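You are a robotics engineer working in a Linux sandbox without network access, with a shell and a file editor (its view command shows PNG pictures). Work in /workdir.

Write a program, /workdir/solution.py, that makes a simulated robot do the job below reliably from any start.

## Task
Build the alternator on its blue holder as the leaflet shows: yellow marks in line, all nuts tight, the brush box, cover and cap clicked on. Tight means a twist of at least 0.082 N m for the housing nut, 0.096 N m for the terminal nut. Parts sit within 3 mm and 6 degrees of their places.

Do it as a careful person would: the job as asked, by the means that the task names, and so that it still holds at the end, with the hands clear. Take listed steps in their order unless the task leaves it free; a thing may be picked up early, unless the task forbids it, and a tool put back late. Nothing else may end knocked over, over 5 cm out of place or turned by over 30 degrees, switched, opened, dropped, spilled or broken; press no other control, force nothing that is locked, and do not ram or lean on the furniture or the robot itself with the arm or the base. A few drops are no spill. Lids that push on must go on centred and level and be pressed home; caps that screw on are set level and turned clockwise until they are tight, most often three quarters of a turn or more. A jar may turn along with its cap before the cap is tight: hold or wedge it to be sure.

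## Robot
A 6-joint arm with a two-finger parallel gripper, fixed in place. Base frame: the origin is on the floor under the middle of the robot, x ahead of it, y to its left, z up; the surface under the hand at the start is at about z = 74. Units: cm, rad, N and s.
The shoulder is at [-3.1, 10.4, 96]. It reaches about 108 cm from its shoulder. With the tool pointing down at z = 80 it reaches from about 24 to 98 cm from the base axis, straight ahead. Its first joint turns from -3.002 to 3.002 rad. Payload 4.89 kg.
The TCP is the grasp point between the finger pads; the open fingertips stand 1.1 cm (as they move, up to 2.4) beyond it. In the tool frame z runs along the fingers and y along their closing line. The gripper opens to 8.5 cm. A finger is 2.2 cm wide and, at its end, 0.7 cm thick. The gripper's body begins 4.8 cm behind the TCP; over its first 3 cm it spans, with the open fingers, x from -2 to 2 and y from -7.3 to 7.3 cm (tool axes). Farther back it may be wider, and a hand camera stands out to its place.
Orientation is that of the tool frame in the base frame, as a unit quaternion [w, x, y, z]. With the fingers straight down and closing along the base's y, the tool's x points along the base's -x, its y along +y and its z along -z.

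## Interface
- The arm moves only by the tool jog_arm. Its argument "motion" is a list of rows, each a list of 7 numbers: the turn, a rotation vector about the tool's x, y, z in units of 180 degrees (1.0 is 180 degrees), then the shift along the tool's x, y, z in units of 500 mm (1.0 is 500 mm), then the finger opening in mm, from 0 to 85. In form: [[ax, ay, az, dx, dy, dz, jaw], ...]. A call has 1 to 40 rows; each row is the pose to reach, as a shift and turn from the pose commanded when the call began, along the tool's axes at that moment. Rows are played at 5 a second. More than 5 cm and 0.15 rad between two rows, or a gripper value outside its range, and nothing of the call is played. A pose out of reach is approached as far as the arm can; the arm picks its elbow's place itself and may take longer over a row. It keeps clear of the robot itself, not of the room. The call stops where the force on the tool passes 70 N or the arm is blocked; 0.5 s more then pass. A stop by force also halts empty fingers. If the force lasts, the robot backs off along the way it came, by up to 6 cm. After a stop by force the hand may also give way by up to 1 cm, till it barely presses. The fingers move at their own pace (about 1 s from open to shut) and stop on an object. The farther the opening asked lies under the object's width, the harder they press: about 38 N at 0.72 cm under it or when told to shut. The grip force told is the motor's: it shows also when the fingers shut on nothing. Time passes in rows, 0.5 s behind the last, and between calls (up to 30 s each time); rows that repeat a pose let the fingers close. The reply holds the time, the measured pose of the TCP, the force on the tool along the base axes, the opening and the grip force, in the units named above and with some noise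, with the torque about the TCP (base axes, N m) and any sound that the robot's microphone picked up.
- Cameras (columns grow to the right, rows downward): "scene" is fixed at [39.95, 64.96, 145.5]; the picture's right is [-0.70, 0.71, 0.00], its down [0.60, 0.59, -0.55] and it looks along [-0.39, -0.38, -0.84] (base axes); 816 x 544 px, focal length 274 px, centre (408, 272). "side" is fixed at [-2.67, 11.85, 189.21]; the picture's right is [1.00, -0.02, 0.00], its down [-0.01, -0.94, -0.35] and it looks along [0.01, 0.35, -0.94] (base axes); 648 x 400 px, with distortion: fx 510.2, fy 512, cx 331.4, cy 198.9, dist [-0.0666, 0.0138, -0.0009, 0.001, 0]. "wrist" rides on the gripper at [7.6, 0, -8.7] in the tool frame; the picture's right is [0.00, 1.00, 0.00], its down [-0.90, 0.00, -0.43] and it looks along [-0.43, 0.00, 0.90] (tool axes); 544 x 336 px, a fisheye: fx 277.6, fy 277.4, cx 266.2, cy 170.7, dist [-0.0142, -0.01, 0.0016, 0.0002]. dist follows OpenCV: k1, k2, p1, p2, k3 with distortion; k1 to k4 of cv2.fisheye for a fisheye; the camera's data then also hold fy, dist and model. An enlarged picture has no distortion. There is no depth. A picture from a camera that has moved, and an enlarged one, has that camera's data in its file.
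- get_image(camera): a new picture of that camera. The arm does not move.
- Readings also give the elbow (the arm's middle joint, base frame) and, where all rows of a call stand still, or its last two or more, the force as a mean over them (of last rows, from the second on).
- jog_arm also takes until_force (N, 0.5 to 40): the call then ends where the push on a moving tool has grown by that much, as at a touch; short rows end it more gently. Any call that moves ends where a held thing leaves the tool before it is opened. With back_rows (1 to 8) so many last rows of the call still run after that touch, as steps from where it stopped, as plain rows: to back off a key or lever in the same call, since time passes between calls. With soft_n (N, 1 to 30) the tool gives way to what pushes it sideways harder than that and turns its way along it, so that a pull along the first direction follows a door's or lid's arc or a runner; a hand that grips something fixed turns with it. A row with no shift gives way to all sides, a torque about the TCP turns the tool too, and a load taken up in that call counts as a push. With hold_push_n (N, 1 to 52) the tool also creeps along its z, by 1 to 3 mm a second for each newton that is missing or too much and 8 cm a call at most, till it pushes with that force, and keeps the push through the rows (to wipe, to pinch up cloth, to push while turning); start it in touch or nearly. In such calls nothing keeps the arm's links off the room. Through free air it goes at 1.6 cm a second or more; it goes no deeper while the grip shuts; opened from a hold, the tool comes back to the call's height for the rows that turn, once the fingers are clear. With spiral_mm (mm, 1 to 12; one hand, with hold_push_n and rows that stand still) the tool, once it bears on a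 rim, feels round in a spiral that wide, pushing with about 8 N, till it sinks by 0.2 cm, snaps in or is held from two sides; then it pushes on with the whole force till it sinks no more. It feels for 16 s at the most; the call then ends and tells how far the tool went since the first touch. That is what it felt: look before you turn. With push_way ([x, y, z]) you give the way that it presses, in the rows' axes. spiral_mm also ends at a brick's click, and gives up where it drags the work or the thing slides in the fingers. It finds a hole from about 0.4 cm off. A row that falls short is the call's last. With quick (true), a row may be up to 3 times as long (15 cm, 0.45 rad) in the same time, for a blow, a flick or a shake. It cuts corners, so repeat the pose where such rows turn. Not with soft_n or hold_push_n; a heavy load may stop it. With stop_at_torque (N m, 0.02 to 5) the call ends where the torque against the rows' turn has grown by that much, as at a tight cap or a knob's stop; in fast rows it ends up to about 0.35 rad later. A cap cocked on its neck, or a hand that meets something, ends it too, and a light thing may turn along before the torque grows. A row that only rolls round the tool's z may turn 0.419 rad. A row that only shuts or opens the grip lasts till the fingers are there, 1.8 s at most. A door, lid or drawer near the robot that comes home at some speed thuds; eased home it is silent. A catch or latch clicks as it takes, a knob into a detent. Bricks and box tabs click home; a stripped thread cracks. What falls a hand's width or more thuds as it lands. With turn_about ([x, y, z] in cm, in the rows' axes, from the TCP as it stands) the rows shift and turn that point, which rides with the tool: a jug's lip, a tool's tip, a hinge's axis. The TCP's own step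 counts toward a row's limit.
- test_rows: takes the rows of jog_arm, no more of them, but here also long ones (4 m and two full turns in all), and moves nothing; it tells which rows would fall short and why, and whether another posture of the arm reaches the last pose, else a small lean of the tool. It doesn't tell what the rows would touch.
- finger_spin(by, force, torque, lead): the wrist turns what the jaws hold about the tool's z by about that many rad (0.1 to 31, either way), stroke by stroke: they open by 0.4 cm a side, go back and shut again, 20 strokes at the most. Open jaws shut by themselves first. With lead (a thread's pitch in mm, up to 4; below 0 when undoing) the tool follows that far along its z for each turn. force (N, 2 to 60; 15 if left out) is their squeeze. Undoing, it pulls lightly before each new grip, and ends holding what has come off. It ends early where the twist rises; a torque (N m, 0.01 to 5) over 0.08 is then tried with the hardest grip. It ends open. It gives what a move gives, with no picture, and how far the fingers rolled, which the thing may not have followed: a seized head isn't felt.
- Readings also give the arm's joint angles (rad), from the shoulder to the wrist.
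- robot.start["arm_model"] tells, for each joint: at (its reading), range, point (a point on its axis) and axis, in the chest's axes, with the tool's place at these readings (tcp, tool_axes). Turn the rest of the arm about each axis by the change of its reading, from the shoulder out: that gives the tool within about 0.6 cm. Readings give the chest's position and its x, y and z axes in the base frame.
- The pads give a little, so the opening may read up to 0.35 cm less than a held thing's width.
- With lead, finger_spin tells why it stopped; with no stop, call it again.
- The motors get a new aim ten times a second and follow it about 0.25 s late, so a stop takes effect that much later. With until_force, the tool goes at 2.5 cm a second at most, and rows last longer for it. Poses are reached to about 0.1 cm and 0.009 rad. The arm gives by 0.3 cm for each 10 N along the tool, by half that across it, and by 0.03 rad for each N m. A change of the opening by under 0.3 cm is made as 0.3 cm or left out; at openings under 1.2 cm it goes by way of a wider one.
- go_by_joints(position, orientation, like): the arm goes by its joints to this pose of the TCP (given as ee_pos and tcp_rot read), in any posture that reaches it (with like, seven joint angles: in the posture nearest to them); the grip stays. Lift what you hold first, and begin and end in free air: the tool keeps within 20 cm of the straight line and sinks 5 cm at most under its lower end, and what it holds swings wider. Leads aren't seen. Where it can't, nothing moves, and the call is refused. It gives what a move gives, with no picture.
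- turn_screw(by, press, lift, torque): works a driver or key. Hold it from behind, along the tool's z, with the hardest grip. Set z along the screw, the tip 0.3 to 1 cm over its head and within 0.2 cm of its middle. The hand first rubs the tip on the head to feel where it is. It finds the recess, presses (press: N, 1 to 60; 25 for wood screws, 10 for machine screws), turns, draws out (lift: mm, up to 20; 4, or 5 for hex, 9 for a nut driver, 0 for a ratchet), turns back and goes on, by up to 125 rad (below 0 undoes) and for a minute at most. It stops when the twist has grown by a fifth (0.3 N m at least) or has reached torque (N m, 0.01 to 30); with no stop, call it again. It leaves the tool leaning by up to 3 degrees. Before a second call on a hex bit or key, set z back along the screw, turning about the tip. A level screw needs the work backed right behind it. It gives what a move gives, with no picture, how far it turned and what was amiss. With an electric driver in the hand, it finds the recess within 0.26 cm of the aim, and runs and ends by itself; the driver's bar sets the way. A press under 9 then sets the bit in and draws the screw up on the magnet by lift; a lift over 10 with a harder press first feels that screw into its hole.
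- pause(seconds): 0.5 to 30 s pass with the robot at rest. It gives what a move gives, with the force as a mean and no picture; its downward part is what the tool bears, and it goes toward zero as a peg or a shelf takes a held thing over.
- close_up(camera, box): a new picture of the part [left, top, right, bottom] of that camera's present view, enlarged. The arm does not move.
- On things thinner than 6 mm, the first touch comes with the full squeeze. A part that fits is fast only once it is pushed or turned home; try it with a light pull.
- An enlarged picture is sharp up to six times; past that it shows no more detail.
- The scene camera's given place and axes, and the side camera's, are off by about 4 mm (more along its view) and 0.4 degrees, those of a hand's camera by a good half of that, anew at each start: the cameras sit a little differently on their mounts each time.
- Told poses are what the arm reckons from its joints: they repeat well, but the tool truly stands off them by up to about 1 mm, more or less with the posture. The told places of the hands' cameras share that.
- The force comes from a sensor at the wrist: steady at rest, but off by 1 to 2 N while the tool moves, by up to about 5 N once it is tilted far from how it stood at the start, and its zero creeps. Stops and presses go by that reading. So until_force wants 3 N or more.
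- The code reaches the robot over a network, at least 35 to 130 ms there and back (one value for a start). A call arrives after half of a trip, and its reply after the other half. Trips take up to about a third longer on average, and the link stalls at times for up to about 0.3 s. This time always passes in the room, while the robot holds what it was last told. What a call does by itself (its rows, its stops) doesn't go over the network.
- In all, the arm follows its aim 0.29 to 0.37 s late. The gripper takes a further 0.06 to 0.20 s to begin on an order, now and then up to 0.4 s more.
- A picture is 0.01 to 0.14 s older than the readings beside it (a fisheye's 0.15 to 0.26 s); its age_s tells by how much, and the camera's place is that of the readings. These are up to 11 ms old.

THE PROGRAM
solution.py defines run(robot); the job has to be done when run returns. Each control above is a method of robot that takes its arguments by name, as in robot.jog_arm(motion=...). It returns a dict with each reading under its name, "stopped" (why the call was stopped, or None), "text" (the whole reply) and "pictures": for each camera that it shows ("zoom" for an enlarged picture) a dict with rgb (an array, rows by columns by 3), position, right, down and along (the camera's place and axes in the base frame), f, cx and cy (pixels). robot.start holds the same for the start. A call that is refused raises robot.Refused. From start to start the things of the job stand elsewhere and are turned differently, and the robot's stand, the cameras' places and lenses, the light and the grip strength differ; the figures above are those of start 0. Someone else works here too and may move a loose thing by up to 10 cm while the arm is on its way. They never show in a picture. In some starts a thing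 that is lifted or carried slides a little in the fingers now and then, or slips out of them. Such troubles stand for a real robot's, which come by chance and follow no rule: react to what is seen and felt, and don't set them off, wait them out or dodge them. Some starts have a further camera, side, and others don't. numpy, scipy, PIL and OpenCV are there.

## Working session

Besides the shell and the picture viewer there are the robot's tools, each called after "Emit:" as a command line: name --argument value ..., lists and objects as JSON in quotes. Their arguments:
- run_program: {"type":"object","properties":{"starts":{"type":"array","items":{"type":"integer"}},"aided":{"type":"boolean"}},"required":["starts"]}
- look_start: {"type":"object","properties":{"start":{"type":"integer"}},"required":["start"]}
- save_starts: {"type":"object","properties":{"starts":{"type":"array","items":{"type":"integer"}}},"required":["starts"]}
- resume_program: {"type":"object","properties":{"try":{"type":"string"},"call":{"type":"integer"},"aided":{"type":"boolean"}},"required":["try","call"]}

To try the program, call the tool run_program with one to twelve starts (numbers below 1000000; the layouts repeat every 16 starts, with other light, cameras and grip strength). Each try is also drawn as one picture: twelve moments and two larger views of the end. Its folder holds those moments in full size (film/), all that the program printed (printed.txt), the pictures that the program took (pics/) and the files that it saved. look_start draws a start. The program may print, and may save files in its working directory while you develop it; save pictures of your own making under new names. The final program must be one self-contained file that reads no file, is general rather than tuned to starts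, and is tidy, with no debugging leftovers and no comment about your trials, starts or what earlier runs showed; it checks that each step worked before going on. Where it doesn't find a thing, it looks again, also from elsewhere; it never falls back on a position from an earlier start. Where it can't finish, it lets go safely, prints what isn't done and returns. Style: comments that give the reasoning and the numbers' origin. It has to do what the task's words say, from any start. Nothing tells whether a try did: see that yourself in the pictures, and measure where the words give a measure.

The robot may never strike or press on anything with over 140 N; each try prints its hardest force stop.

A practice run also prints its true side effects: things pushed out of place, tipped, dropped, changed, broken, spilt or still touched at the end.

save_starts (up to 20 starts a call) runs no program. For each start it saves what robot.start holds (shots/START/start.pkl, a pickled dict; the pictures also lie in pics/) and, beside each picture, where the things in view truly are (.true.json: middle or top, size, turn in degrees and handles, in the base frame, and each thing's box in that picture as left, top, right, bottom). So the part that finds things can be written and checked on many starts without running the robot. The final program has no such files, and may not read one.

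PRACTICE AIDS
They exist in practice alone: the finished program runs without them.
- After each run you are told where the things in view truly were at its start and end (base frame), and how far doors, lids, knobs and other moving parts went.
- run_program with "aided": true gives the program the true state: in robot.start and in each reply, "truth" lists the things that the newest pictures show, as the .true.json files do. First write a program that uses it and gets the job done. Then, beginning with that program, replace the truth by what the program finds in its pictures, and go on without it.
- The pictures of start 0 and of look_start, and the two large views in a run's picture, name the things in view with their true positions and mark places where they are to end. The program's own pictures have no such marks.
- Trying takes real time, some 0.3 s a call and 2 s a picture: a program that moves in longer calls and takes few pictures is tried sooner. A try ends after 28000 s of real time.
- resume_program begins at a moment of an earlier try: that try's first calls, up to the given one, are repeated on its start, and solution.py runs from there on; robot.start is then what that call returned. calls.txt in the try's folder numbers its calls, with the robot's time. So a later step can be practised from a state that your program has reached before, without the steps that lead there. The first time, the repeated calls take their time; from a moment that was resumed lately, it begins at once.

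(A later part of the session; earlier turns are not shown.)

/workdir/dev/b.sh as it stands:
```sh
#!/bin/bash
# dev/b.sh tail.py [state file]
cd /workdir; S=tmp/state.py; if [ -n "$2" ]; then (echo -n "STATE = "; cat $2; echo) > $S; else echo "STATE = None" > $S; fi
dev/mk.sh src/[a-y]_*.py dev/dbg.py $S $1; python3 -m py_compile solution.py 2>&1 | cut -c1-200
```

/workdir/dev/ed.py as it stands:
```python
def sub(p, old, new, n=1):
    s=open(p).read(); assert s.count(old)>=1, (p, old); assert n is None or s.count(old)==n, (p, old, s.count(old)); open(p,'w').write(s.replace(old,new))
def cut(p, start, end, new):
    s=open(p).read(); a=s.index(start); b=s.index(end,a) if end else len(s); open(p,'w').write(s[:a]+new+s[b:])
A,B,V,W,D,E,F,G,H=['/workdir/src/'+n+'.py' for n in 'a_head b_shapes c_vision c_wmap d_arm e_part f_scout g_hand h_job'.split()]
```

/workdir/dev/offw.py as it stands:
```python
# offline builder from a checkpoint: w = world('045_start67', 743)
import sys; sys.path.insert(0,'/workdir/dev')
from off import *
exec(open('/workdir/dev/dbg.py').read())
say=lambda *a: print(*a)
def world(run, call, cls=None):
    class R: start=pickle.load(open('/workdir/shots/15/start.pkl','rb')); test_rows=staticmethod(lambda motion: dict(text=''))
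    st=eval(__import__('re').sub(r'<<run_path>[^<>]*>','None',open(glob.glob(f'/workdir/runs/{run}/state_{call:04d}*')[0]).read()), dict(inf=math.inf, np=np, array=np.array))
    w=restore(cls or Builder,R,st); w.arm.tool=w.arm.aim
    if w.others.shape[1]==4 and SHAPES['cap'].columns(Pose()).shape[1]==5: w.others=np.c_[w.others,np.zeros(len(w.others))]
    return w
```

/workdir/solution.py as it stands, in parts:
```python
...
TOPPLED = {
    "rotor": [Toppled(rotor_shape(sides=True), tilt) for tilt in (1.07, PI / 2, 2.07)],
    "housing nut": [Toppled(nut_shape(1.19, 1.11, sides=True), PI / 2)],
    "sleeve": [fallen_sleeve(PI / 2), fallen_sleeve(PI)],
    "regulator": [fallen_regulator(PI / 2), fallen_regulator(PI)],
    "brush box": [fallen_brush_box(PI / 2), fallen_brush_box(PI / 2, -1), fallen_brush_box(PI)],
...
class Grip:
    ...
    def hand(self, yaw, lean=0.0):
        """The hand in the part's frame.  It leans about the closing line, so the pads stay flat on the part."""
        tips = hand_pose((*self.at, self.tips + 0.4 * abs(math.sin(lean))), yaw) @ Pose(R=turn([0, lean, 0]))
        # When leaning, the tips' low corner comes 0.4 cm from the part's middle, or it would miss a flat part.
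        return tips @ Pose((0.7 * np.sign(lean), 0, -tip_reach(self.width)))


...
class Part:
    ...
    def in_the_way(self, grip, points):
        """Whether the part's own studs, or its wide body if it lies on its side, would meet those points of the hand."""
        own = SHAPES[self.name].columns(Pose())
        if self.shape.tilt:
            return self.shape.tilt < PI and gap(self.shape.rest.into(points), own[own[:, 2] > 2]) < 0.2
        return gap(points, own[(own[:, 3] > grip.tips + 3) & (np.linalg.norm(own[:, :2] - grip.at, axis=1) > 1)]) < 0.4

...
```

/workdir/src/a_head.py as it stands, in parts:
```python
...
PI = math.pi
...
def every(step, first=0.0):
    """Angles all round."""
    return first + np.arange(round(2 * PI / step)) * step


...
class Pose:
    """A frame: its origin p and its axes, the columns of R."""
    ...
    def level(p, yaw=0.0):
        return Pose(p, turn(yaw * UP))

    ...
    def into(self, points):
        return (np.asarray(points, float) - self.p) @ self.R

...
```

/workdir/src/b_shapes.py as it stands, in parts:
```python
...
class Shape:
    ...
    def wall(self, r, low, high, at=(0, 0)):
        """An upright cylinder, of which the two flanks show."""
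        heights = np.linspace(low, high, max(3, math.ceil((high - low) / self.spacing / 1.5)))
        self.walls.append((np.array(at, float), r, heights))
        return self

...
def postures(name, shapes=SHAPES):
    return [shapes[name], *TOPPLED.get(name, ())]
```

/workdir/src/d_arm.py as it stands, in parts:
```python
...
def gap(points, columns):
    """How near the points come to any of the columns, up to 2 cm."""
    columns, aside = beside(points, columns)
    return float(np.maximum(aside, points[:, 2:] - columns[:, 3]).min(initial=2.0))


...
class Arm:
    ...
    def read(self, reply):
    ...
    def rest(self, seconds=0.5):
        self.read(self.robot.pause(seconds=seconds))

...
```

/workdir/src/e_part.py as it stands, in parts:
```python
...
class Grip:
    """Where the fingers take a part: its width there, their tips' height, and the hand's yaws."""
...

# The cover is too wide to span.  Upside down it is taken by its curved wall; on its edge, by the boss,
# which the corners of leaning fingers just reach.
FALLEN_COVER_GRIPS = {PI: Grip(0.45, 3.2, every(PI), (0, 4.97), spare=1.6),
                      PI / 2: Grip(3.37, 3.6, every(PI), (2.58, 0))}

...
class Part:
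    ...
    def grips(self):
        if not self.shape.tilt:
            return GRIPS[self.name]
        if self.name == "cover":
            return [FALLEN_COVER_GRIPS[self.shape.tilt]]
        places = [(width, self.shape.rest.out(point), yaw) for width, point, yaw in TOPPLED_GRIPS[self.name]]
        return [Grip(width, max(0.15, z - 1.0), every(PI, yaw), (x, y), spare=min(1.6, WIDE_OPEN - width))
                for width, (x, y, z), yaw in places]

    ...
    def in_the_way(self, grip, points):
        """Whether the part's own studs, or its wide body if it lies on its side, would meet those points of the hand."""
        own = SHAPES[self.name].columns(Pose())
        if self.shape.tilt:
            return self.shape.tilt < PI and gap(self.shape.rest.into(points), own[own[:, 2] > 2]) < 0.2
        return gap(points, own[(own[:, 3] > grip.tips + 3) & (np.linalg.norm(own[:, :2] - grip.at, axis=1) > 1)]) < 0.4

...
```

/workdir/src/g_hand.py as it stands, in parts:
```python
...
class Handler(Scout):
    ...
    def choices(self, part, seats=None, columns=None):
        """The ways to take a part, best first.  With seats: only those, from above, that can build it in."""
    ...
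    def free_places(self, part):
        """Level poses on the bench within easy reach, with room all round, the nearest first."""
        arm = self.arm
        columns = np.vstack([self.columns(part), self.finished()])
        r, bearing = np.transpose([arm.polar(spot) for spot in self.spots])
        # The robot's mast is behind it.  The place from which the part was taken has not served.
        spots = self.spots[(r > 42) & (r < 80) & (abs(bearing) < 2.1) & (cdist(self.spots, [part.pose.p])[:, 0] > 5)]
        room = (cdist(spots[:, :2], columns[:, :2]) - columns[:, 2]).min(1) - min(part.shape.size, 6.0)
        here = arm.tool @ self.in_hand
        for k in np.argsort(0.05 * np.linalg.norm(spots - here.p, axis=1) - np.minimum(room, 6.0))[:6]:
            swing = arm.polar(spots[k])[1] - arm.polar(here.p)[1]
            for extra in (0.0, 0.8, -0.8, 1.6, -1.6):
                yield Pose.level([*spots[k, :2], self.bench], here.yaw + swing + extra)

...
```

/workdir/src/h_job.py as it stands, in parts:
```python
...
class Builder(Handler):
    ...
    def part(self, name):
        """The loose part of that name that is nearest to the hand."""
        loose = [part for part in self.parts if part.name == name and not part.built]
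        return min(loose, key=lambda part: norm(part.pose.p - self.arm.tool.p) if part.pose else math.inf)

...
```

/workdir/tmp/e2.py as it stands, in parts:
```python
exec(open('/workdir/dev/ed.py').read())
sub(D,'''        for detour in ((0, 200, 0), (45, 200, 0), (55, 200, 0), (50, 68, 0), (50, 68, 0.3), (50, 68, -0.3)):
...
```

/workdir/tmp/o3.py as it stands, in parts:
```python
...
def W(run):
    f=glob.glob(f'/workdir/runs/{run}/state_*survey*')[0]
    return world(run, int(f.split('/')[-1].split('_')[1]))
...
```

```bash
cd /workdir; for r in 056_start166 056_start162; do echo == $r; tail -25 runs/$r/log.txt | cut -c1-220; done; cat tmp/o3.py | head -40; grep -n "class Toppled" -A45 src/b_shapes.py
```

```text
== 056_start166
[183 306s] search cover 1.571 (array([-0.331, 67.804, 74.061]), 1.4884769426289612)
[186 314s] look cover [-0.368 67.767 74.06 ] 1.486 tilt 0.000 sup 0.70 
[189 317s] look2_1.6 cover [-0.384 67.762 74.083] 1.487 tilt 0.000 sup 0.70 
[192 320s] look cover [-0.377 67.744 74.071] 1.486 tilt 0.000 sup 0.66 
[195 323s] look2_1.6 cover [-0.383 67.754 74.038] 1.487 tilt 0.000 sup 0.72 
[201 333s] search cover 1.571 (array([-0.345, 67.809, 74.061]), 1.4893978980759641)
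[204 341s] look cover [-0.369 67.772 74.07 ] 1.486 tilt 0.000 sup 0.64 
[207 344s] look2_1.6 cover [-0.397 67.77  74.093] 1.487 tilt 0.000 sup 0.67 
[210 348s] look cover [-0.393 67.743 74.072] 1.486 tilt 0.000 sup 0.68 
[213 350s] look2_1.6 cover [-0.387 67.754 74.03 ] 1.487 tilt 0.000 sup 0.72 
[219 361s] search cover 1.571 (array([-0.368, 67.807, 74.062]), 1.4883666861169578)
[222 368s] look cover [-0.367 67.747 74.082] 1.485 tilt 0.000 sup 0.68 
[225 371s] look2_1.6 cover [-0.393 67.751 74.08 ] 1.487 tilt 0.000 sup 0.66 
[228 375s] look cover [-0.397 67.75  74.076] 1.485 tilt 0.000 sup 0.69 
[231 378s] look2_1.6 cover [-0.394 67.76  74.04 ] 1.487 tilt 0.000 sup 0.72 
[237 388s] search cover 1.571 (array([-0.375, 67.812, 74.061]), 1.4886459807927348)
[240 396s] look cover [-0.371 67.74  74.066] 1.486 tilt 0.000 sup 0.70 
[243 398s] look2_1.6 cover [-0.379 67.75  74.032] 1.487 tilt 0.000 sup 0.72 
[246 402s] look cover [-0.398 67.757 74.073] 1.486 tilt 0.000 sup 0.69 
[249 405s] look2_1.6 cover [-0.408 67.759 74.067] 1.486 tilt 0.000 sup 0.71 
[255 415s] search cover 1.571 (array([-0.362, 67.8  , 74.062]), 1.4890888511528724)
[258 423s] look cover [-0.377 67.762 74.071] 1.486 tilt 0.000 sup 0.69 
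[261 426s] look2_1.6 cover [-0.403 67.769 74.061] 1.487 tilt 0.000 sup 0.69 
[264 429s] look cover [-0.384 67.764 74.071] 1.485 tilt 0.000 sup 0.69 
[267 432s] look2_1.6 cover [-0.42  67.753 74.123] 1.486 tilt 0.000 sup 0.66 
== 056_start162
[190 313s] search cover 1.571 (array([ 73.242, -35.132,  74.088]), 0.76673776372487)
[193 321s] look cover [ 73.343 -35.111  74.066] 0.766 tilt 0.000 sup 0.75 
[196 324s] look2_1.6 cover [ 73.358 -35.123  74.03 ] 0.766 tilt 0.000 sup 0.77 
[199 328s] look cover [ 73.349 -35.116  74.054] 0.766 tilt 0.000 sup 0.77 
[202 331s] look2_1.6 cover [ 73.35  -35.123  74.041] 0.766 tilt 0.000 sup 0.78 
[208 342s] search cover 1.571 (array([ 73.269, -35.123,  74.081]), 0.7674500219082312)
[211 350s] look cover [ 73.35  -35.076  74.056] 0.766 tilt 0.000 sup 0.78 
[214 353s] look2_1.6 cover [ 73.361 -35.098  74.064] 0.765 tilt 0.000 sup 0.74 
[217 357s] look cover [ 73.357 -35.13   74.064] 0.766 tilt 0.000 sup 0.77 
[220 360s] look2_1.6 cover [ 73.356 -35.127  74.036] 0.766 tilt 0.000 sup 0.78 
[226 371s] search cover 1.571 (array([ 73.273, -35.144,  74.083]), 0.7665913261181595)
[229 379s] look cover [ 73.373 -35.125  74.064] 0.766 tilt 0.000 sup 0.78 
[232 382s] look2_1.6 cover [ 73.367 -35.117  74.056] 0.766 tilt 0.000 sup 0.76 
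[235 386s] look cover [ 73.353 -35.105  74.062] 0.766 tilt 0.000 sup 0.74 
[238 389s] look2_1.6 cover [ 73.37  -35.129  74.063] 0.766 tilt 0.000 sup 0.73 
[244 399s] search cover 1.571 (array([ 73.276, -35.106,  74.084]), 0.7668469482022575)
[247 407s] look cover [ 73.385 -35.113  74.058] 0.766 tilt 0.000 sup 0.77 
[250 410s] look2_1.6 cover [ 73.383 -35.109  74.036] 0.766 tilt 0.000 sup 0.77 
[253 414s] look cover [ 73.373 -35.101  74.057] 0.766 tilt 0.000 sup 0.77 
[256 417s] look2_1.6 cover [ 73.377 -35.121  74.063] 0.765 tilt 0.000 sup 0.76 
[262 428s] search cover 1.571 (array([ 73.313, -35.131,  74.084]), 0.7663464260343271)
[265 436s] look cover [ 73.383 -35.089  74.059] 0.766 tilt 0.000 sup 0.75 
[268 439s] look2_1.6 cover [ 73.377 -35.099  74.063] 0.766 tilt 0.000 sup 0.80 
[271 442s] look cover [ 73.378 -35.138  74.063] 0.766 tilt 0.000 sup 0.76 
[274 446s] look2_1.6 cover [ 73.37  -35.126  74.055] 0.766 tilt 0.000 sup 0.77 
import sys; sys.path.insert(0,'/workdir/dev')
exec(open('/workdir/dev/offw.py').read())
def W(run):
    f=glob.glob(f'/workdir/runs/{run}/state_*survey*')[0]
    return world(run, int(f.split('/')[-1].split('_')[1]))
def draw(w,name,extra=()):
    im=np.full((700,1000,3),255,np.uint8); P=lambda p:(int(500+w.holder.pose.into([*p[:2],74])[0]*9),int(350-w.holder.pose.into([*p[:2],74])[1]*9))
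    for x,y,r,t in w.others: h=min(255,int((t-74)*9)); cv2.circle(im,P([x,y]),int(r*9),(255-h,200-h*200//255,h),-1)
    for p in w.standing():
        for x,y,r,t in p.columns(): cv2.circle(im,P([x,y]),int(r*9),(0,150,0),1)
    for p in extra: cv2.circle(im,P(p),6,(0,0,0),-1)
    cv2.circle(im,P(w.arm.shoulder),int(93*9),(0,0,0),1)
    cv2.imwrite(name,im)
if __name__=="__main__":
    w=W('052_start149')
    print([p.name for p in w.parts if not p.pose], [(p.name,w.hemmed_in(p)) for p in w.loose() if w.hemmed_in(p)])
    draw(w,'/workdir/tmp/a.png')
    w.part('rotor').pose=Pose.level([4.2,79.1,w.bench],0)
    for p in w.loose():
        if p.name=='housing nut': print(p.pose.p,len(w.choices(p,w.seats(p.name))),len(w.choices(p)))
    seat=w.seats('housing nut')[0]; g=GRIPS['housing nut'][0]; hand=seat@g.hand(g.yaws[0])
    print(w.arm.reaches(hand), w.arm.roll(hand), gap(hand.out(hand_points(2.2)), w.others))
    w=W('052_start145'); p=min(w.loose(),key=lambda p:norm(p.pose.p-[89.8,18.7,74])); print(p.name,p.pose.p,w.arm.polar(p.pose.p),len(w.choices(p)))
    for shape in postures(p.name):
        p.shape=shape; p.pose=Pose.level([92.1,17.8,w.bench],math.radians(159)); print(shape.tilt,len(w.choices(p)),len(w.rakes(p)[1]))
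    draw(w,'/workdir/tmp/b.png',[p.pose.p])
    cv2.imwrite('/workdir/tmp/s.png',np.vstack([cv2.imread('/workdir/tmp/a.png'),cv2.imread('/workdir/tmp/b.png')]))
107:class Toppled(Shape):
108-    """A part that was spun about its axis, then tilted with its top towards +x.  This frame is level, under it."""
109-
110-    def __init__(self, upright, tilt, spin=0.0):
111-        super().__init__(upright.spacing, upright.period if tilt == PI else 2 * PI)
112-        self.upright, self.tilt, self.spin = upright, tilt, spin
113-        self.skin = np.array([[*at, z] + r * heading(a) for at, r, _, low, high in upright.solids
114-                              for z in np.linspace(low, high, 2 + int(high - low)) for a in every(PI / 6)])
115-        self.rest = self.leaning(tilt)
116-        self.points = self.rest.out(upright.points)
117-        for x, y, z in self.rest.out(self.skin):
118-            self.column(0.4, z, (x, y))
119-        # So near the bench the hand can swing by a quarter turn only: what is upside down first goes on its side.
120-        self.halfway = Toppled(upright, PI / 2, spin) if tilt == PI else None
121-
122-    def leaning(self, tilt):
123-        """The part's own frame when it touches the bench at that tilt, with its foot where it is now."""
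124-        R = turn([0, tilt, 0]) @ turn(self.spin * UP)
125-        return Pose((-self.upright.height / 2 * math.sin(self.tilt), 0, -(self.skin @ R[2]).min()), R)
126-
127-    def seen_from(self, eye):
128-        points, tangents = self.upright.seen_from(self.rest.into(eye))
129-        return self.rest.out(points), tangents @ self.rest.R.T
130-
131-
132-STUD_ANGLES = np.radians([45.0, 135.0, -141.9, -38.1])
133-STUDS = [6.155 * heading(a)[:2] for a in STUD_ANGLES]
134-TERMINAL = np.array([3.345, -1.355])    # the copper stud; the rectifier's peg mirrors it
135-PEG = TERMINAL * [-1, 1]
136-REGULATOR_AT = np.array([0.0, -3.64])
137-FIN_EDGES = [(k - 1.5) * 0.298 + side for k in range(4) for side in (-0.05, 0.05)]      # on the regulator
138-
139-
140-def holder_shape():
141-    s = Shape(0.35)
142-    s.ring(4.165, 3.52).ring(2.8, 3.52).ring(4.165, 0.59).ring(2.8, 0.59).solid(4.165, 0, 3.52, bore=2.8)
143-    s.lines([(9.48, 5.49), (-9.48, 5.49), (-9.48, -5.49), (9.48, -5.49)], 0.57)
144-    for x, r, tip in ((7.2, 0.47, 0.236), (-6.8, 0.307, 0.153)):
145-        at = (x, 0)
146-        s.ring(0.79, 3.93, at).wall(0.79, 0.8, 3.7, at).solid(0.79, 0, 3.93, at)
147-        s.ring(tip, 6.19, at).wall(r, 4.1, 5.5, at).solid(r, 0, 5.9, at).column(r, 6.2, at)
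148-    for x in np.linspace(-8.7, 8.7, 16):
149-        for y in np.linspace(-4.7, 4.7, 9):
150-            if abs(x) > 8 or abs(y) > 4:
151-                s.column(0.9, 1.0 if abs(x) > 7 and abs(y) > 3 else 0.6, (x, y))    # bolts in the corners
152-    return s
```

```bash
cd /workdir; cat > tmp/e.py <<'EOF'
exec(open('/workdir/dev/ed.py').read())
sub(E,'''# The cover is too wide to span.  Upside down it is taken by its curved wall; on its edge, by the boss,
# which the corners of leaning fingers just reach.
FALLEN_COVER_GRIPS = {PI: Grip(0.45, 3.2, every(PI), (0, 4.97), spare=1.6),
                      PI / 2: Grip(3.37, 3.6, every(PI), (2.58, 0))}''','''# The cover is too wide to span.  Upside down it is taken by its curved wall.  On its edge it is taken by
# the boss, which the corners of leaning fingers just reach, or else by rim and top, to be turned about.
FALLEN_COVER_GRIPS = {PI: [Grip(0.45, 3.2, every(PI), (0, 4.97), spare=1.6)],
                      PI / 2: [Grip(3.37, 3.6, every(PI), (2.58, 0)),
                               Grip(3.42, 9.0, every(PI, PI / 2), (-0.6, 0), spare=2.0)]}''')
sub(E,"return [FALLEN_COVER_GRIPS[self.shape.tilt]]","return FALLEN_COVER_GRIPS[self.shape.tilt]")
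sub(E,'''            return self.shape.tilt < PI and gap(self.shape.rest.into(points), own[own[:, 2] > 2]) < 0.2''','''            points = self.shape.rest.into(points)
            return self.shape.tilt < PI and gap(points[points[:, 2] > 0], own[own[:, 2] > 2]) < 0.2''')
sub(G,"for extra in (0.0, 0.8, -0.8, 1.6, -1.6):","for extra in (0.0, 0.8, -0.8, 1.6, -1.6, 2.4, -2.4):")
EOF
python3 tmp/e.py; grep -n "def gap" -A12 src/*.py; dev/b.sh dev/r13.py runs/055_start160/state_0171_flipped.txt; cat dev/r13.py; cat > tmp/c4.py <<'EOF'
exec(open('/workdir/tmp/o3.py').read().split('if __name__')[0])
w=W('052_start149'); part=w.part('cover')
for p in w.parts:
    if p.name not in ('cover','bush','cap','terminal nut'): p.pose=None
shape=postures('cover')[1]
for yaw in np.arange(0,6.2,0.7):
    part.shape=shape; part.pose=Pose.level([60,25,w.bench],yaw); t=time.time()
    c=w.choices(part); print(round(yaw,1),len(c),[(x.lean,x.grip.width,len(x.tipping)) for x in c[:4]],round(time.time()-t,1))
EOF
python3 tmp/c4.py; ls runs/056_start166/state* runs/056_start162/state*
```

```text
src/d_arm.py:59:def gap(points, columns):
src/d_arm.py-60-    """How near the points come to any of the columns, up to 2 cm."""
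src/d_arm.py-61-    columns, aside = beside(points, columns)
src/d_arm.py-62-    return float(np.maximum(aside, points[:, 2:] - columns[:, 3]).min(initial=2.0))
src/d_arm.py-63-
src/d_arm.py-64-
src/d_arm.py-65-def lift_needed(points, columns):
src/d_arm.py-66-    """How far the points must rise to pass the columns by 2 cm."""
src/d_arm.py-67-    columns, aside = beside(points, columns)
src/d_arm.py-68-    return float((columns[:, 3] + 2.0 - points[:, 2:])[aside < 2.0].max(initial=0.0))
src/d_arm.py-69-
src/d_arm.py-70-
src/d_arm.py-71-class Arm:
def true_cover(w):
    r = w.robot.get_image(camera="scene"); t = r.get("truth") or []; t = t["things"] if isinstance(t, dict) else t
    say("TRUE", [(x["centre"], x.get("tilt")) for x in t if x["name"] == "end cover"])
def flip(w, part):
    global LEANS
    arm, keep = w.arm, LEANS
    LEANS = (-0.8,)
    try: choice = w.take(part)
    finally: LEANS = keep
    if not choice: raise GiveUp("no leaning grip")
    lying = Toppled(TOPPLED["cover"][0].upright, 1.98)
    points = hand_points(4.6)
    for place in itertools.islice(w.free_places(part), 0, None, 5):
        options = []
        for yaw in every(PI / 8):
            hand = arm.rolled(place.p + 10 * UP, 0); hand = hand_pose(hand.p, yaw) @ Pose(R=turn([0, 1.18, 0]))
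            hand = hand.raised(w.bench + 0.6 - (hand @ w.in_hand).out(lying.skin)[:, 2].min())
            options.append((min(w.room(hand, points, w.columns()), w.room(hand @ Pose((0, 0, -8)), points, w.columns())) - 0.1 * abs(arm.roll(hand)), hand))
        for room, hand in sorted(options, key=lambda o: -o[0])[:4]:
            if room > 0.2 and w.go_to_any([hand.raised(8)]):
                arm.move(hand, 1.0); arm.fingers(4.6); w.held = None
                arm.move(hand @ Pose((0, 0, -8)), 0.5); arm.rest(2)
                part.pose = Pose.level([*hand.p[:2], w.bench], 0).raised(6)
                w.withdraw(); true_cover(w); w.search_for(part)
                return
    raise GiveUp("no place to flip")
def run(robot):
    robot = Spy(robot)
    if robot.start["time"] > 50:
        w = restore(Builder, robot, STATE); flips = 0
    else:
        w = Builder(robot); flips = 1
        w.survey(); w.stack, w.holder.built = w.holder.pose, True
        checkpoint(w, "survey")
    part, seats = w.part("cover"), w.seats("cover")
    def there_and_back():
        w.bring(part, seats); say("RESULT brought"); true_cover(w); w.set_down(seats)
    try:
        w.persist(part, there_and_back)
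        for _ in range(flips):
            w.persist(part, lambda: flip(w, part)); checkpoint(w, "flipped")
            w.persist(part, there_and_back)
    except (Trouble, GiveUp, robot.Refused) as reason:
        print(f"Stopped, as {reason}.")
    raise RuntimeError("harness only")
0.0 20 [(0.0, 3.42, 0), (-0.2, 3.42, 0), (0.2, 3.42, 0), (0.0, 3.42, 0)] 0.0
0.7 22 [(0.8, 3.37, 18), (0.95, 3.37, 18), (0.0, 3.42, 0), (-0.2, 3.42, 0)] 0.0
1.4 21 [(0.8, 3.37, 18), (0.95, 3.37, 18), (-0.8, 3.37, 18), (0.0, 3.42, 0)] 0.1
2.1 20 [(0.8, 3.37, 18), (0.95, 3.37, 18), (-0.8, 3.37, 18), (0.0, 3.42, 0)] 0.1
2.8 23 [(0.8, 3.37, 18), (0.95, 3.37, 18), (-0.8, 3.37, 18), (0.0, 3.42, 0)] 0.1
3.5 21 [(-0.8, 3.37, 18), (0.0, 3.42, 0), (-0.2, 3.42, 0), (0.2, 3.42, 0)] 0.0
4.2 23 [(-0.8, 3.37, 18), (0.8, 3.37, 18), (0.95, 3.37, 18), (0.0, 3.42, 0)] 0.1
4.9 13 [(-0.8, 3.37, 18), (0.8, 3.37, 18), (0.95, 3.37, 18), (0.0, 3.42, 0)] 0.0
5.6 23 [(-0.8, 3.37, 18), (0.8, 3.37, 18), (0.95, 3.37, 18), (0.0, 3.42, 0)] 0.1
runs/056_start162/state_0044_survey.txt
runs/056_start162/state_0089_flipped.txt
runs/056_start166/state_0037_survey.txt
runs/056_start166/state_0082_flipped.txt
```

```bash
cd /workdir; sed -n 48,58p src/d_arm.py
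```

```text
    return np.unique(np.round(points, 2), axis=0)


def beside(points, columns):
    """The columns (x, y, radius, top) near the points, and each point's distance from their walls."""
    low, high, reach = points[:, :2].min(0), points[:, :2].max(0), columns[:, 2:3] + 2.0
    near = ((columns[:, :2] > low - reach) & (columns[:, :2] < high + reach)).all(1)
    columns = columns[near & (columns[:, 3] > points[:, 2].min() - 2.0)]
    return columns, cdist(points[:, :2], columns[:, :2]) - columns[:, 2]
```

Emit:
run_program --starts '[162,166,157,164]' --aided true

```text
start 162: the program crashed; ended at 384 s after 231 calls; force stops 0; side effects: none; picture: runs/058_start162/film.png
truly, at the start (base frame, cm): drive end housing middle [59.1, 10.1, 78.9], turned -90.0 degrees; large bearing middle [40.2, -21.8, 74.5], turned -29.0 degrees; wound stator middle [40.2, 26.9, 76.2], turned 24.0 degrees; small rotor middle [35.2, 8.5, 80.9], turned -75.0 degrees; small bearing middle [39.7, -55.0, 74.4], turned -4.0 degrees; bearing sleeve middle [43.7, -49.7, 74.5], turned -14.0 degrees; slip ring housing middle [65.0, 29.8, 79.0], turned -23.0 degrees; small rectifier middle [47.5, -10.4, 75.0], turned 33.0 degrees; blue regulator middle [54.6, -32.5, 75.0], turned 150.0 degrees; terminal bush middle [61.6, -47.4, 75.2], turned -161.0 degrees; housing nut middle [58.1, -42.2, 74.5], turned -150.0 degrees; housing nut middle [49.2, -18.4, 74.5], turned -175.0 degrees; housing nut middle [50.1, -37.3, 74.5], turned -168.0 degrees; housing nut middle [63.3, -34.5, 74.5], turned -102.0 degrees; brush box middle [46.0, -28.4, 75.0], turned 123.0 degrees; end cover middle [78.6, -41.3, 76.3], turned -96.0 degrees
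truly, at the end (base frame, cm): drive end housing middle [59.1, 10.1, 78.9], turned -90.0 degrees; large bearing middle [40.2, -21.8, 74.5], turned -29.0 degrees; wound stator middle [40.2, 26.9, 76.2], turned 24.0 degrees; small rotor middle [35.2, 8.5, 80.9], turned -75.0 degrees; small bearing middle [39.7, -55.0, 74.4], turned -4.0 degrees; bearing sleeve middle [43.7, -49.7, 74.5], turned -14.0 degrees; slip ring housing middle [65.0, 29.8, 79.0], turned -23.0 degrees; small rectifier middle [47.5, -10.4, 75.0], turned 33.0 degrees; blue regulator middle [54.6, -32.5, 75.0], turned 150.0 degrees; terminal bush middle [61.6, -47.4, 75.2], turned -161.0 degrees; housing nut middle [58.1, -42.2, 74.5], turned -150.0 degrees; housing nut middle [49.2, -18.4, 74.5], turned -175.0 degrees; housing nut middle [50.1, -37.3, 74.5], turned -168.0 degrees; housing nut middle [63.3, -34.5, 74.5], turned -102.0 degrees; brush box middle [46.0, -28.4, 75.0], turned 123.0 degrees; end cover middle [72.6, -42.4, 76.3], turned -110.0 degrees
Trying again: the cover did not come along.
Traceback (most recent call last):
  File "solution.py", line 2627, in run
    raise RuntimeError("harness only")
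RuntimeError: harness only

start 166: the program crashed; ended at 350 s after 215 calls; force stops 0; side effects: none; picture: runs/058_start166/film.png
truly, at the start (base frame, cm): drive end housing middle [20.8, 56.2, 78.9], turned 122.0 degrees; large bearing middle [60.4, 30.1, 74.5], turned -85.0 degrees; wound stator middle [12.6, 77.4, 76.2], turned 174.0 degrees; small rotor middle [47.7, 63.5, 80.9], turned -44.0 degrees; small bearing middle [74.3, 27.9, 74.4], turned 131.0 degrees; bearing sleeve middle [58.1, 13.1, 74.5], turned 154.0 degrees; slip ring housing middle [38.1, 88.4, 79.0], turned 87.0 degrees; small rectifier middle [67.6, 43.3, 75.0], turned 53.0 degrees; blue regulator middle [49.6, 26.8, 75.0], turned -50.0 degrees; terminal bush middle [64.2, 23.6, 75.2], turned 141.0 degrees; housing nut middle [39.6, 32.8, 74.5], turned -46.0 degrees; housing nut middle [59.7, 57.3, 74.5], turned 1.0 degrees; housing nut middle [33.9, 32.9, 74.5], turned -127.0 degrees; housing nut middle [35.6, 51.2, 74.5], turned -53.0 degrees; brush box middle [38.8, 43.4, 75.0], turned -85.0 degrees; end cover middle [85.9, 29.9, 76.3], turned 129.0 degrees
truly, at the end (base frame, cm): drive end housing middle [20.8, 56.2, 78.9], turned 122.0 degrees; large bearing middle [60.4, 30.1, 74.5], turned -85.0 degrees; wound stator middle [12.6, 77.4, 76.2], turned 174.0 degrees; small rotor middle [47.7, 63.5, 80.9], turned -44.0 degrees; small bearing middle [74.3, 27.9, 74.4], turned 131.0 degrees; bearing sleeve middle [58.1, 13.1, 74.5], turned 154.0 degrees; slip ring housing middle [38.1, 88.4, 79.0], turned 87.0 degrees; small rectifier middle [67.6, 43.3, 75.0], turned 53.0 degrees; blue regulator middle [49.6, 26.8, 75.0], turned -50.0 degrees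; terminal bush middle [64.2, 23.6, 75.2], turned 141.0 degrees; housing nut middle [39.6, 32.8, 74.5], turned -46.0 degrees; housing nut middle [33.9, 32.9, 74.5], turned -127.0 degrees; brush box middle [38.8, 43.4, 75.0], turned -85.0 degrees; end cover middle [1.5, 60.5, 76.3], turned -2.0 degrees; terminal cap middle [71.0, 12.2, 74.7], turned -64.0 degrees; wooden rotor block middle [43.3, 71.5, 76.2], turned -45.0 degrees
Trying again: the fingers did not get the cover.
Trying again: the cover is not where it was.
Trying again: the cover is not where it was.
Traceback (most recent call last):
  File "solution.py", line 2627, in run
    raise RuntimeError("harness only")
RuntimeError: harness only

start 157: the program crashed; ended at 333 s after 206 calls; force stops 0; side effects: none; picture: runs/058_start157/film.png
truly, at the start (base frame, cm): drive end housing middle [24.0, 65.4, 78.9], turned 85.0 degrees; large bearing middle [33.2, 42.7, 74.5], turned -147.0 degrees; wound stator middle [1.7, 69.9, 76.2], turned 108.0 degrees; small rotor middle [42.1, 49.3, 80.9], turned 137.0 degrees; small bearing middle [93.9, 41.7, 74.4], turned -98.0 degrees; bearing sleeve middle [26.9, 47.5, 74.5], turned 22.0 degrees; slip ring housing middle [37.4, 86.5, 79.0], turned 116.0 degrees; small rectifier middle [65.9, 42.7, 75.0], turned -154.0 degrees; blue regulator middle [49.8, 16.4, 75.0], turned -3.0 degrees; terminal bush middle [52.9, 34.3, 75.2], turned -63.0 degrees; housing nut middle [56.5, 62.3, 74.5], turned 158.0 degrees; housing nut middle [76.6, 21.0, 74.5], turned 153.0 degrees; housing nut middle [56.8, 45.2, 74.5], turned 142.0 degrees; housing nut middle [58.6, 27.2, 74.5], turned 61.0 degrees; brush box middle [47.7, 37.4, 75.0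], turned 97.0 degrees; end cover middle [80.1, 38.8, 76.3], turned -62.0 degrees
truly, at the end (base frame, cm): drive end housing middle [24.0, 65.4, 78.9], turned 85.0 degrees; large bearing middle [33.2, 42.7, 74.5], turned -147.0 degrees; wound stator middle [1.7, 69.9, 76.2], turned 108.0 degrees; small rotor middle [42.1, 49.3, 80.9], turned 137.0 degrees; small bearing middle [93.9, 41.7, 74.4], turned -98.0 degrees; bearing sleeve middle [26.9, 47.5, 74.5], turned 22.0 degrees; slip ring housing middle [37.4, 86.5, 79.0], turned 116.0 degrees; small rectifier middle [65.9, 42.7, 75.0], turned -154.0 degrees; blue regulator middle [49.7, 17.3, 75.0], turned -4.0 degrees; terminal bush middle [52.9, 34.3, 75.2], turned -63.0 degrees; housing nut middle [56.5, 62.3, 74.5], turned 158.0 degrees; housing nut middle [76.6, 21.0, 74.5], turned 153.0 degrees; housing nut middle [56.8, 45.2, 74.5], turned 142.0 degrees; housing nut middle [58.6, 27.2, 74.5], turned 61.0 degrees; brush box middle [47.7, 37.4, 75.0], turned 97.0 degrees; end cover middle [37.4, 28.6, 76.3], turned 130.0 degrees
Trying again: the cover is not where it was.
Trying again: the cover is not where it was.
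Traceback (most recent call last):
  File "solution.py", line 2627, in run
    raise RuntimeError("harness only")
RuntimeError: harness only

start 164: the program crashed; ended at 277 s after 175 calls; force stops 0; side effects: none; picture: runs/058_start164/film.png
truly, at the start (base frame, cm): drive end housing middle [26.3, 56.8, 78.9], turned -110.0 degrees; large bearing middle [35.9, 30.0, 74.5], turned 34.0 degrees; wound stator middle [8.5, 66.7, 76.2], turned 21.0 degrees; small rotor middle [43.3, 39.0, 80.9], turned 39.0 degrees; small bearing middle [34.1, 48.3, 74.4], turned 125.0 degrees; bearing sleeve middle [28.0, 40.4, 74.5], turned 32.0 degrees; slip ring housing middle [34.9, 86.1, 79.0], turned 154.0 degrees; small rectifier middle [64.6, 39.7, 75.0], turned -37.0 degrees; blue regulator middle [41.9, 21.6, 75.0], turned 125.0 degrees; terminal bush middle [33.4, 34.5, 75.2], turned 37.0 degrees; housing nut middle [72.1, 23.1, 74.5], turned 40.0 degrees; housing nut middle [50.7, 58.2, 74.5], turned 101.0 degrees; housing nut middle [51.7, 27.4, 74.5], turned 124.0 degrees; housing nut middle [58.9, 31.9, 74.5], turned 165.0 degrees; brush box middle [56.7, 14.4, 75.0], turned -92.0 degrees; end cover middle [82.9, 33.9, 76.3], turned -21.0 degrees
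truly, at the end (base frame, cm): drive end housing middle [26.3, 56.8, 78.9], turned -110.0 degrees; large bearing middle [35.9, 30.0, 74.5], turned 34.0 degrees; wound stator middle [8.5, 66.7, 76.2], turned 21.0 degrees; small rotor middle [43.3, 39.0, 80.9], turned 39.0 degrees; small bearing middle [34.1, 48.3, 74.4], turned 125.0 degrees; bearing sleeve middle [28.0, 40.4, 74.5], turned 32.0 degrees; slip ring housing middle [34.9, 86.1, 79.0], turned 154.0 degrees; small rectifier middle [64.6, 39.7, 75.0], turned -37.0 degrees; blue regulator middle [41.9, 21.6, 75.0], turned 125.0 degrees; terminal bush middle [33.4, 34.5, 75.2], turned 37.0 degrees; housing nut middle [72.1, 23.1, 74.5], turned 40.0 degrees; housing nut middle [50.7, 58.2, 74.5], turned 101.0 degrees; housing nut middle [51.7, 27.4, 74.5], turned 124.0 degrees; housing nut middle [58.9, 31.9, 74.5], turned 165.0 degrees; brush box middle [56.7, 14.4, 75.0], turned -92.0 degrees; end cover middle [13.0, 41.9, 76.3], turned -16.0 degrees
Traceback (most recent call last):
  File "solution.py", line 2627, in run
    raise RuntimeError("harness only")
RuntimeError: harness only
```

```bash
cd /workdir; grep -c RESULT runs/058_start*/log.txt; cat > tmp/e.py <<'EOF'
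exec(open('/workdir/dev/ed.py').read())
sub(E,'''            return self.shape.tilt < PI and gap(points[points[:, 2] > 0], own[own[:, 2] > 2]) < 0.2''','''            points[points[:, 2] < 0, 2] = math.inf      # beyond its foot, they are as clear as far over its top
            return self.shape.tilt < PI and gap(points, own[own[:, 2] > 2]) < 0.2''')
EOF
python3 tmp/e.py; dev/b.sh dev/r13.py runs/055_start160/state_0171_flipped.txt; python3 tmp/c4.py; cat > tmp/c5.py <<'EOF'
exec(open('/workdir/tmp/o3.py').read().split('if __name__')[0])
w=W('052_start149')
for name in TOPPLED:
    part=w.part(name); keep=[(p,p.pose) for p in w.parts]
    for p in w.parts:
        if p is not part: p.pose=None
    for shape in postures(name)[1:]:
        out=[]
        for yaw in (0,1.5,3,4.5):
            part.shape=shape; part.pose=Pose.level([60,25,w.bench],yaw)
            c=w.choices(part); out.append((len(c),sum(bool(x.tipping) for x in c)))
        print(name,round(shape.tilt,2),out)
    for p,q in keep: p.pose=q
EOF
python3 tmp/c5.py; python3 dev/final.py; cp solution.py old/final_2105.py; cp -r src old/src_2105
```

```text
runs/058_start157/log.txt:2
runs/058_start162/log.txt:2
runs/058_start164/log.txt:2
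runs/058_start166/log.txt:2
0.0 20 [(0.0, 3.42, 0), (-0.2, 3.42, 0), (0.2, 3.42, 0), (0.0, 3.42, 0)] 0.0
0.7 22 [(0.8, 3.37, 18), (0.95, 3.37, 18), (0.0, 3.42, 0), (-0.2, 3.42, 0)] 0.0
1.4 21 [(0.8, 3.37, 18), (0.95, 3.37, 18), (-0.8, 3.37, 18), (0.0, 3.42, 0)] 0.0
2.1 20 [(0.8, 3.37, 18), (0.95, 3.37, 18), (-0.8, 3.37, 18), (0.0, 3.42, 0)] 0.0
2.8 23 [(0.8, 3.37, 18), (0.95, 3.37, 18), (-0.8, 3.37, 18), (0.0, 3.42, 0)] 0.1
3.5 21 [(-0.8, 3.37, 18), (0.0, 3.42, 0), (-0.2, 3.42, 0), (0.2, 3.42, 0)] 0.0
4.2 23 [(-0.8, 3.37, 18), (0.8, 3.37, 18), (0.95, 3.37, 18), (0.0, 3.42, 0)] 0.0
4.9 13 [(-0.8, 3.37, 18), (0.8, 3.37, 18), (0.95, 3.37, 18), (0.0, 3.42, 0)] 0.0
5.6 23 [(-0.8, 3.37, 18), (0.8, 3.37, 18), (0.95, 3.37, 18), (0.0, 3.42, 0)] 0.1
rotor 1.07 [(17, 5), (39, 13), (34, 8), (39, 13)]
rotor 1.57 [(12, 1), (30, 7), (28, 3), (30, 7)]
rotor 2.07 [(7, 0), (17, 2), (17, 0), (17, 2)]
housing nut 1.57 [(26, 1), (29, 3), (34, 1), (35, 3)]
sleeve 1.57 [(8, 1), (18, 3), (16, 1), (18, 3)]
sleeve 3.14 [(388, 61), (382, 62), (392, 62), (388, 59)]
regulator 1.57 [(8, 1), (18, 3), (16, 1), (18, 3)]
regulator 3.14 [(16, 2), (36, 6), (32, 3), (36, 6)]
brush box 1.57 [(8, 1), (18, 3), (16, 1), (18, 3)]
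brush box 1.57 [(8, 1), (18, 3), (16, 1), (18, 3)]
brush box 3.14 [(8, 1), (18, 3), (16, 1), (18, 3)]
cover 1.57 [(20, 0), (15, 3), (23, 1), (21, 3)]
cover 3.14 [(427, 119), (428, 118), (421, 118), (427, 119)]
bush 1.35 [(8, 2), (18, 6), (16, 3), (18, 6)]
bush 3.14 [(388, 61), (382, 62), (392, 62), (388, 59)]
terminal nut 1.57 [(26, 1), (29, 3), (34, 1), (35, 3)]
cap 1.57 [(26, 1), (29, 3), (34, 1), (35, 3)]
cap 3.14 [(776, 61), (764, 62), (784, 62), (776, 59)]
2467 lines
long/space 1395 121         """Whether the part's own studs, or its wide body if it lies o
used once: ['__matmul__']
undefined: set()
```

```bash
cd /workdir; cat > tmp/e.py <<'EOF'
exec(open('/workdir/dev/ed.py').read())
sub(E,'''"""Whether the part's own studs, or its wide body if it lies on its side, would meet those points of the hand."""''','''"""Whether the part's own studs, or its wide body if it lies on its side, meet those points of the hand."""''')
EOF
python3 tmp/e.py; python3 dev/final.py; cp solution.py old/final_2105.py; cp src/*.py old/src_2105/; grep -n -i -E "\b(start [0-9]|run [0-9]|trial|debug|truth|earlier run)" solution.py; diff <(cat old/final_1915.py) solution.py | head -150
```

```text
2467 lines
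used once: ['__matmul__']
undefined: set()
352a353,358
> def fallen_cover(tilt):
>     s = Shape(0.3, 0).ring(5.196, 3.42).ring(5.196, 0.0).ring(4.95, 0.0).wall(5.196, 0.2, 3.2)
>     s.ring(1.683, 3.42).ring(1.683, 4.4).ring(1.5, 4.63).solid(1.683, 3.42, 4.4).solid(1.5, 4.4, 4.63)
>     return Toppled(s.solid(5.196, 0, 3.42, bore=4.95).solid(5.196, 3.2, 3.42), tilt)
> 
> 
440c446
< # How the tall and the small parts come to rest when they fall over: on two rims, on a side or upside down.
---
> # How the tall and the light parts come to rest when they fall over: on two rims, on a side or upside down.
446a453
>     "cover": [fallen_cover(PI / 2), fallen_cover(PI)],
1217,1218c1224,1229
<         for detour in ((0, 200, 0), (45, 200, 0), (55, 200, 0), (50, 68, 0), (50, 68, 0.3), (50, 68, -0.3)):
<             path = self.route(goal, columns, points, *detour)
---
>         detours = ((0, 200, 0), (45, 200, 0), (55, 200, 0), (50, 68, 0), (50, 68, 0.3), (50, 68, -0.3))
>         # A load may have stood nearer than 2 cm to something too tall to rise over.  It may stay that near.
>         aside = (cdist(self.aim.out(points)[:, :2], columns[:, :2]) - columns[:, 2]).min(0)
>         cuts = np.clip(2.3 - aside, 0.0, 3.0) * (columns[:, 3] > self.aim.p[2]) * (len(load) > 0)
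>         for cut, detour in itertools.product((0.0, cuts)[:1 + cuts.any()], detours):
>             path = self.route(goal, columns - np.outer(cut, [0, 0, 1, 0]), points, *detour)
1323a1335,1340
> # The cover is too wide to span.  Upside down it is taken by its curved wall.  On its edge it is taken by
> # the boss, which the corners of leaning fingers just reach, or else by rim and top, to be turned about.
> FALLEN_COVER_GRIPS = {PI: [Grip(0.45, 3.2, every(PI), (0, 4.97), spare=1.6)],
>                       PI / 2: [Grip(3.37, 3.6, every(PI), (2.58, 0)),
>                                Grip(3.42, 9.0, every(PI, PI / 2), (-0.6, 0), spare=2.0)]}
> 
1366a1384,1385
>         if self.name == "cover":
>             return FALLEN_COVER_GRIPS[self.shape.tilt]
1376c1395
<         """Whether the part's own studs, or the body of a toppled rotor, would meet those points of the hand."""
---
>         """Whether the part's own studs, or its wide body if it lies on its side, meet those points of the hand."""
1379c1398,1400
<             return gap(self.shape.rest.into(points), own[own[:, 2] > 2]) < 0.2
---
>             points = self.shape.rest.into(points)
>             points[points[:, 2] < 0, 2] = math.inf      # beyond its foot, they are as clear as far over its top
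>             return self.shape.tilt < PI and gap(points, own[own[:, 2] > 2]) < 0.2
1786c1807,1809
<         for choice in self.choices(part, seats)[:4 if seats else 12]:
---
>         ways = self.choices(part, seats)
>         # The best ways are much alike.  Where the robot is in its own way for them, a sample of the rest is tried.
>         for choice in ways[:4] if seats else ways[:10] + ways[10::1 + len(ways) // 20]:
1930,1931c1953,1955
<         # The place from which it was taken has not served.
<         spots = self.spots[[42 < arm.polar(spot)[0] < 80 and norm(spot - part.pose.p) > 5 for spot in self.spots]]
---
>         r, bearing = np.transpose([arm.polar(spot) for spot in self.spots])
>         # The robot's mast is behind it.  The place from which the part was taken has not served.
>         spots = self.spots[(r > 42) & (r < 80) & (abs(bearing) < 2.1) & (cdist(self.spots, [part.pose.p])[:, 0] > 5)]
1936c1960
<             for extra in (0.0, 0.8, -0.8, 1.6, -1.6):
---
>             for extra in (0.0, 0.8, -0.8, 1.6, -1.6, 2.4, -2.4):
1939c1963
<     def stand(self, place):
---
>     def stand(self, place=None):
1941c1965,1966
<         arm, part = self.arm, self.held
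---
>         arm, part, here = self.arm, self.held, self.arm.tool @ self.in_hand
>         place = place or Pose.level([*here.p[:2], self.bench], here.yaw)
1976,1977c2001
<         here = self.arm.tool @ self.in_hand
<         if not (choice.tipping and self.stand(Pose.level([*here.p[:2], self.bench], here.yaw))):
---
>         if not (choice.tipping and self.stand()):
2425,2427c2449,2452
<         with contextlib.suppress(Trouble, GiveUp, self.robot.Refused):
<             if self.held:
<                 self.put_back()
---
>         for way in (self.put_back, self.stand):
>             with contextlib.suppress(Trouble, GiveUp, self.robot.Refused):
>                 if self.held:
>                     way()
```

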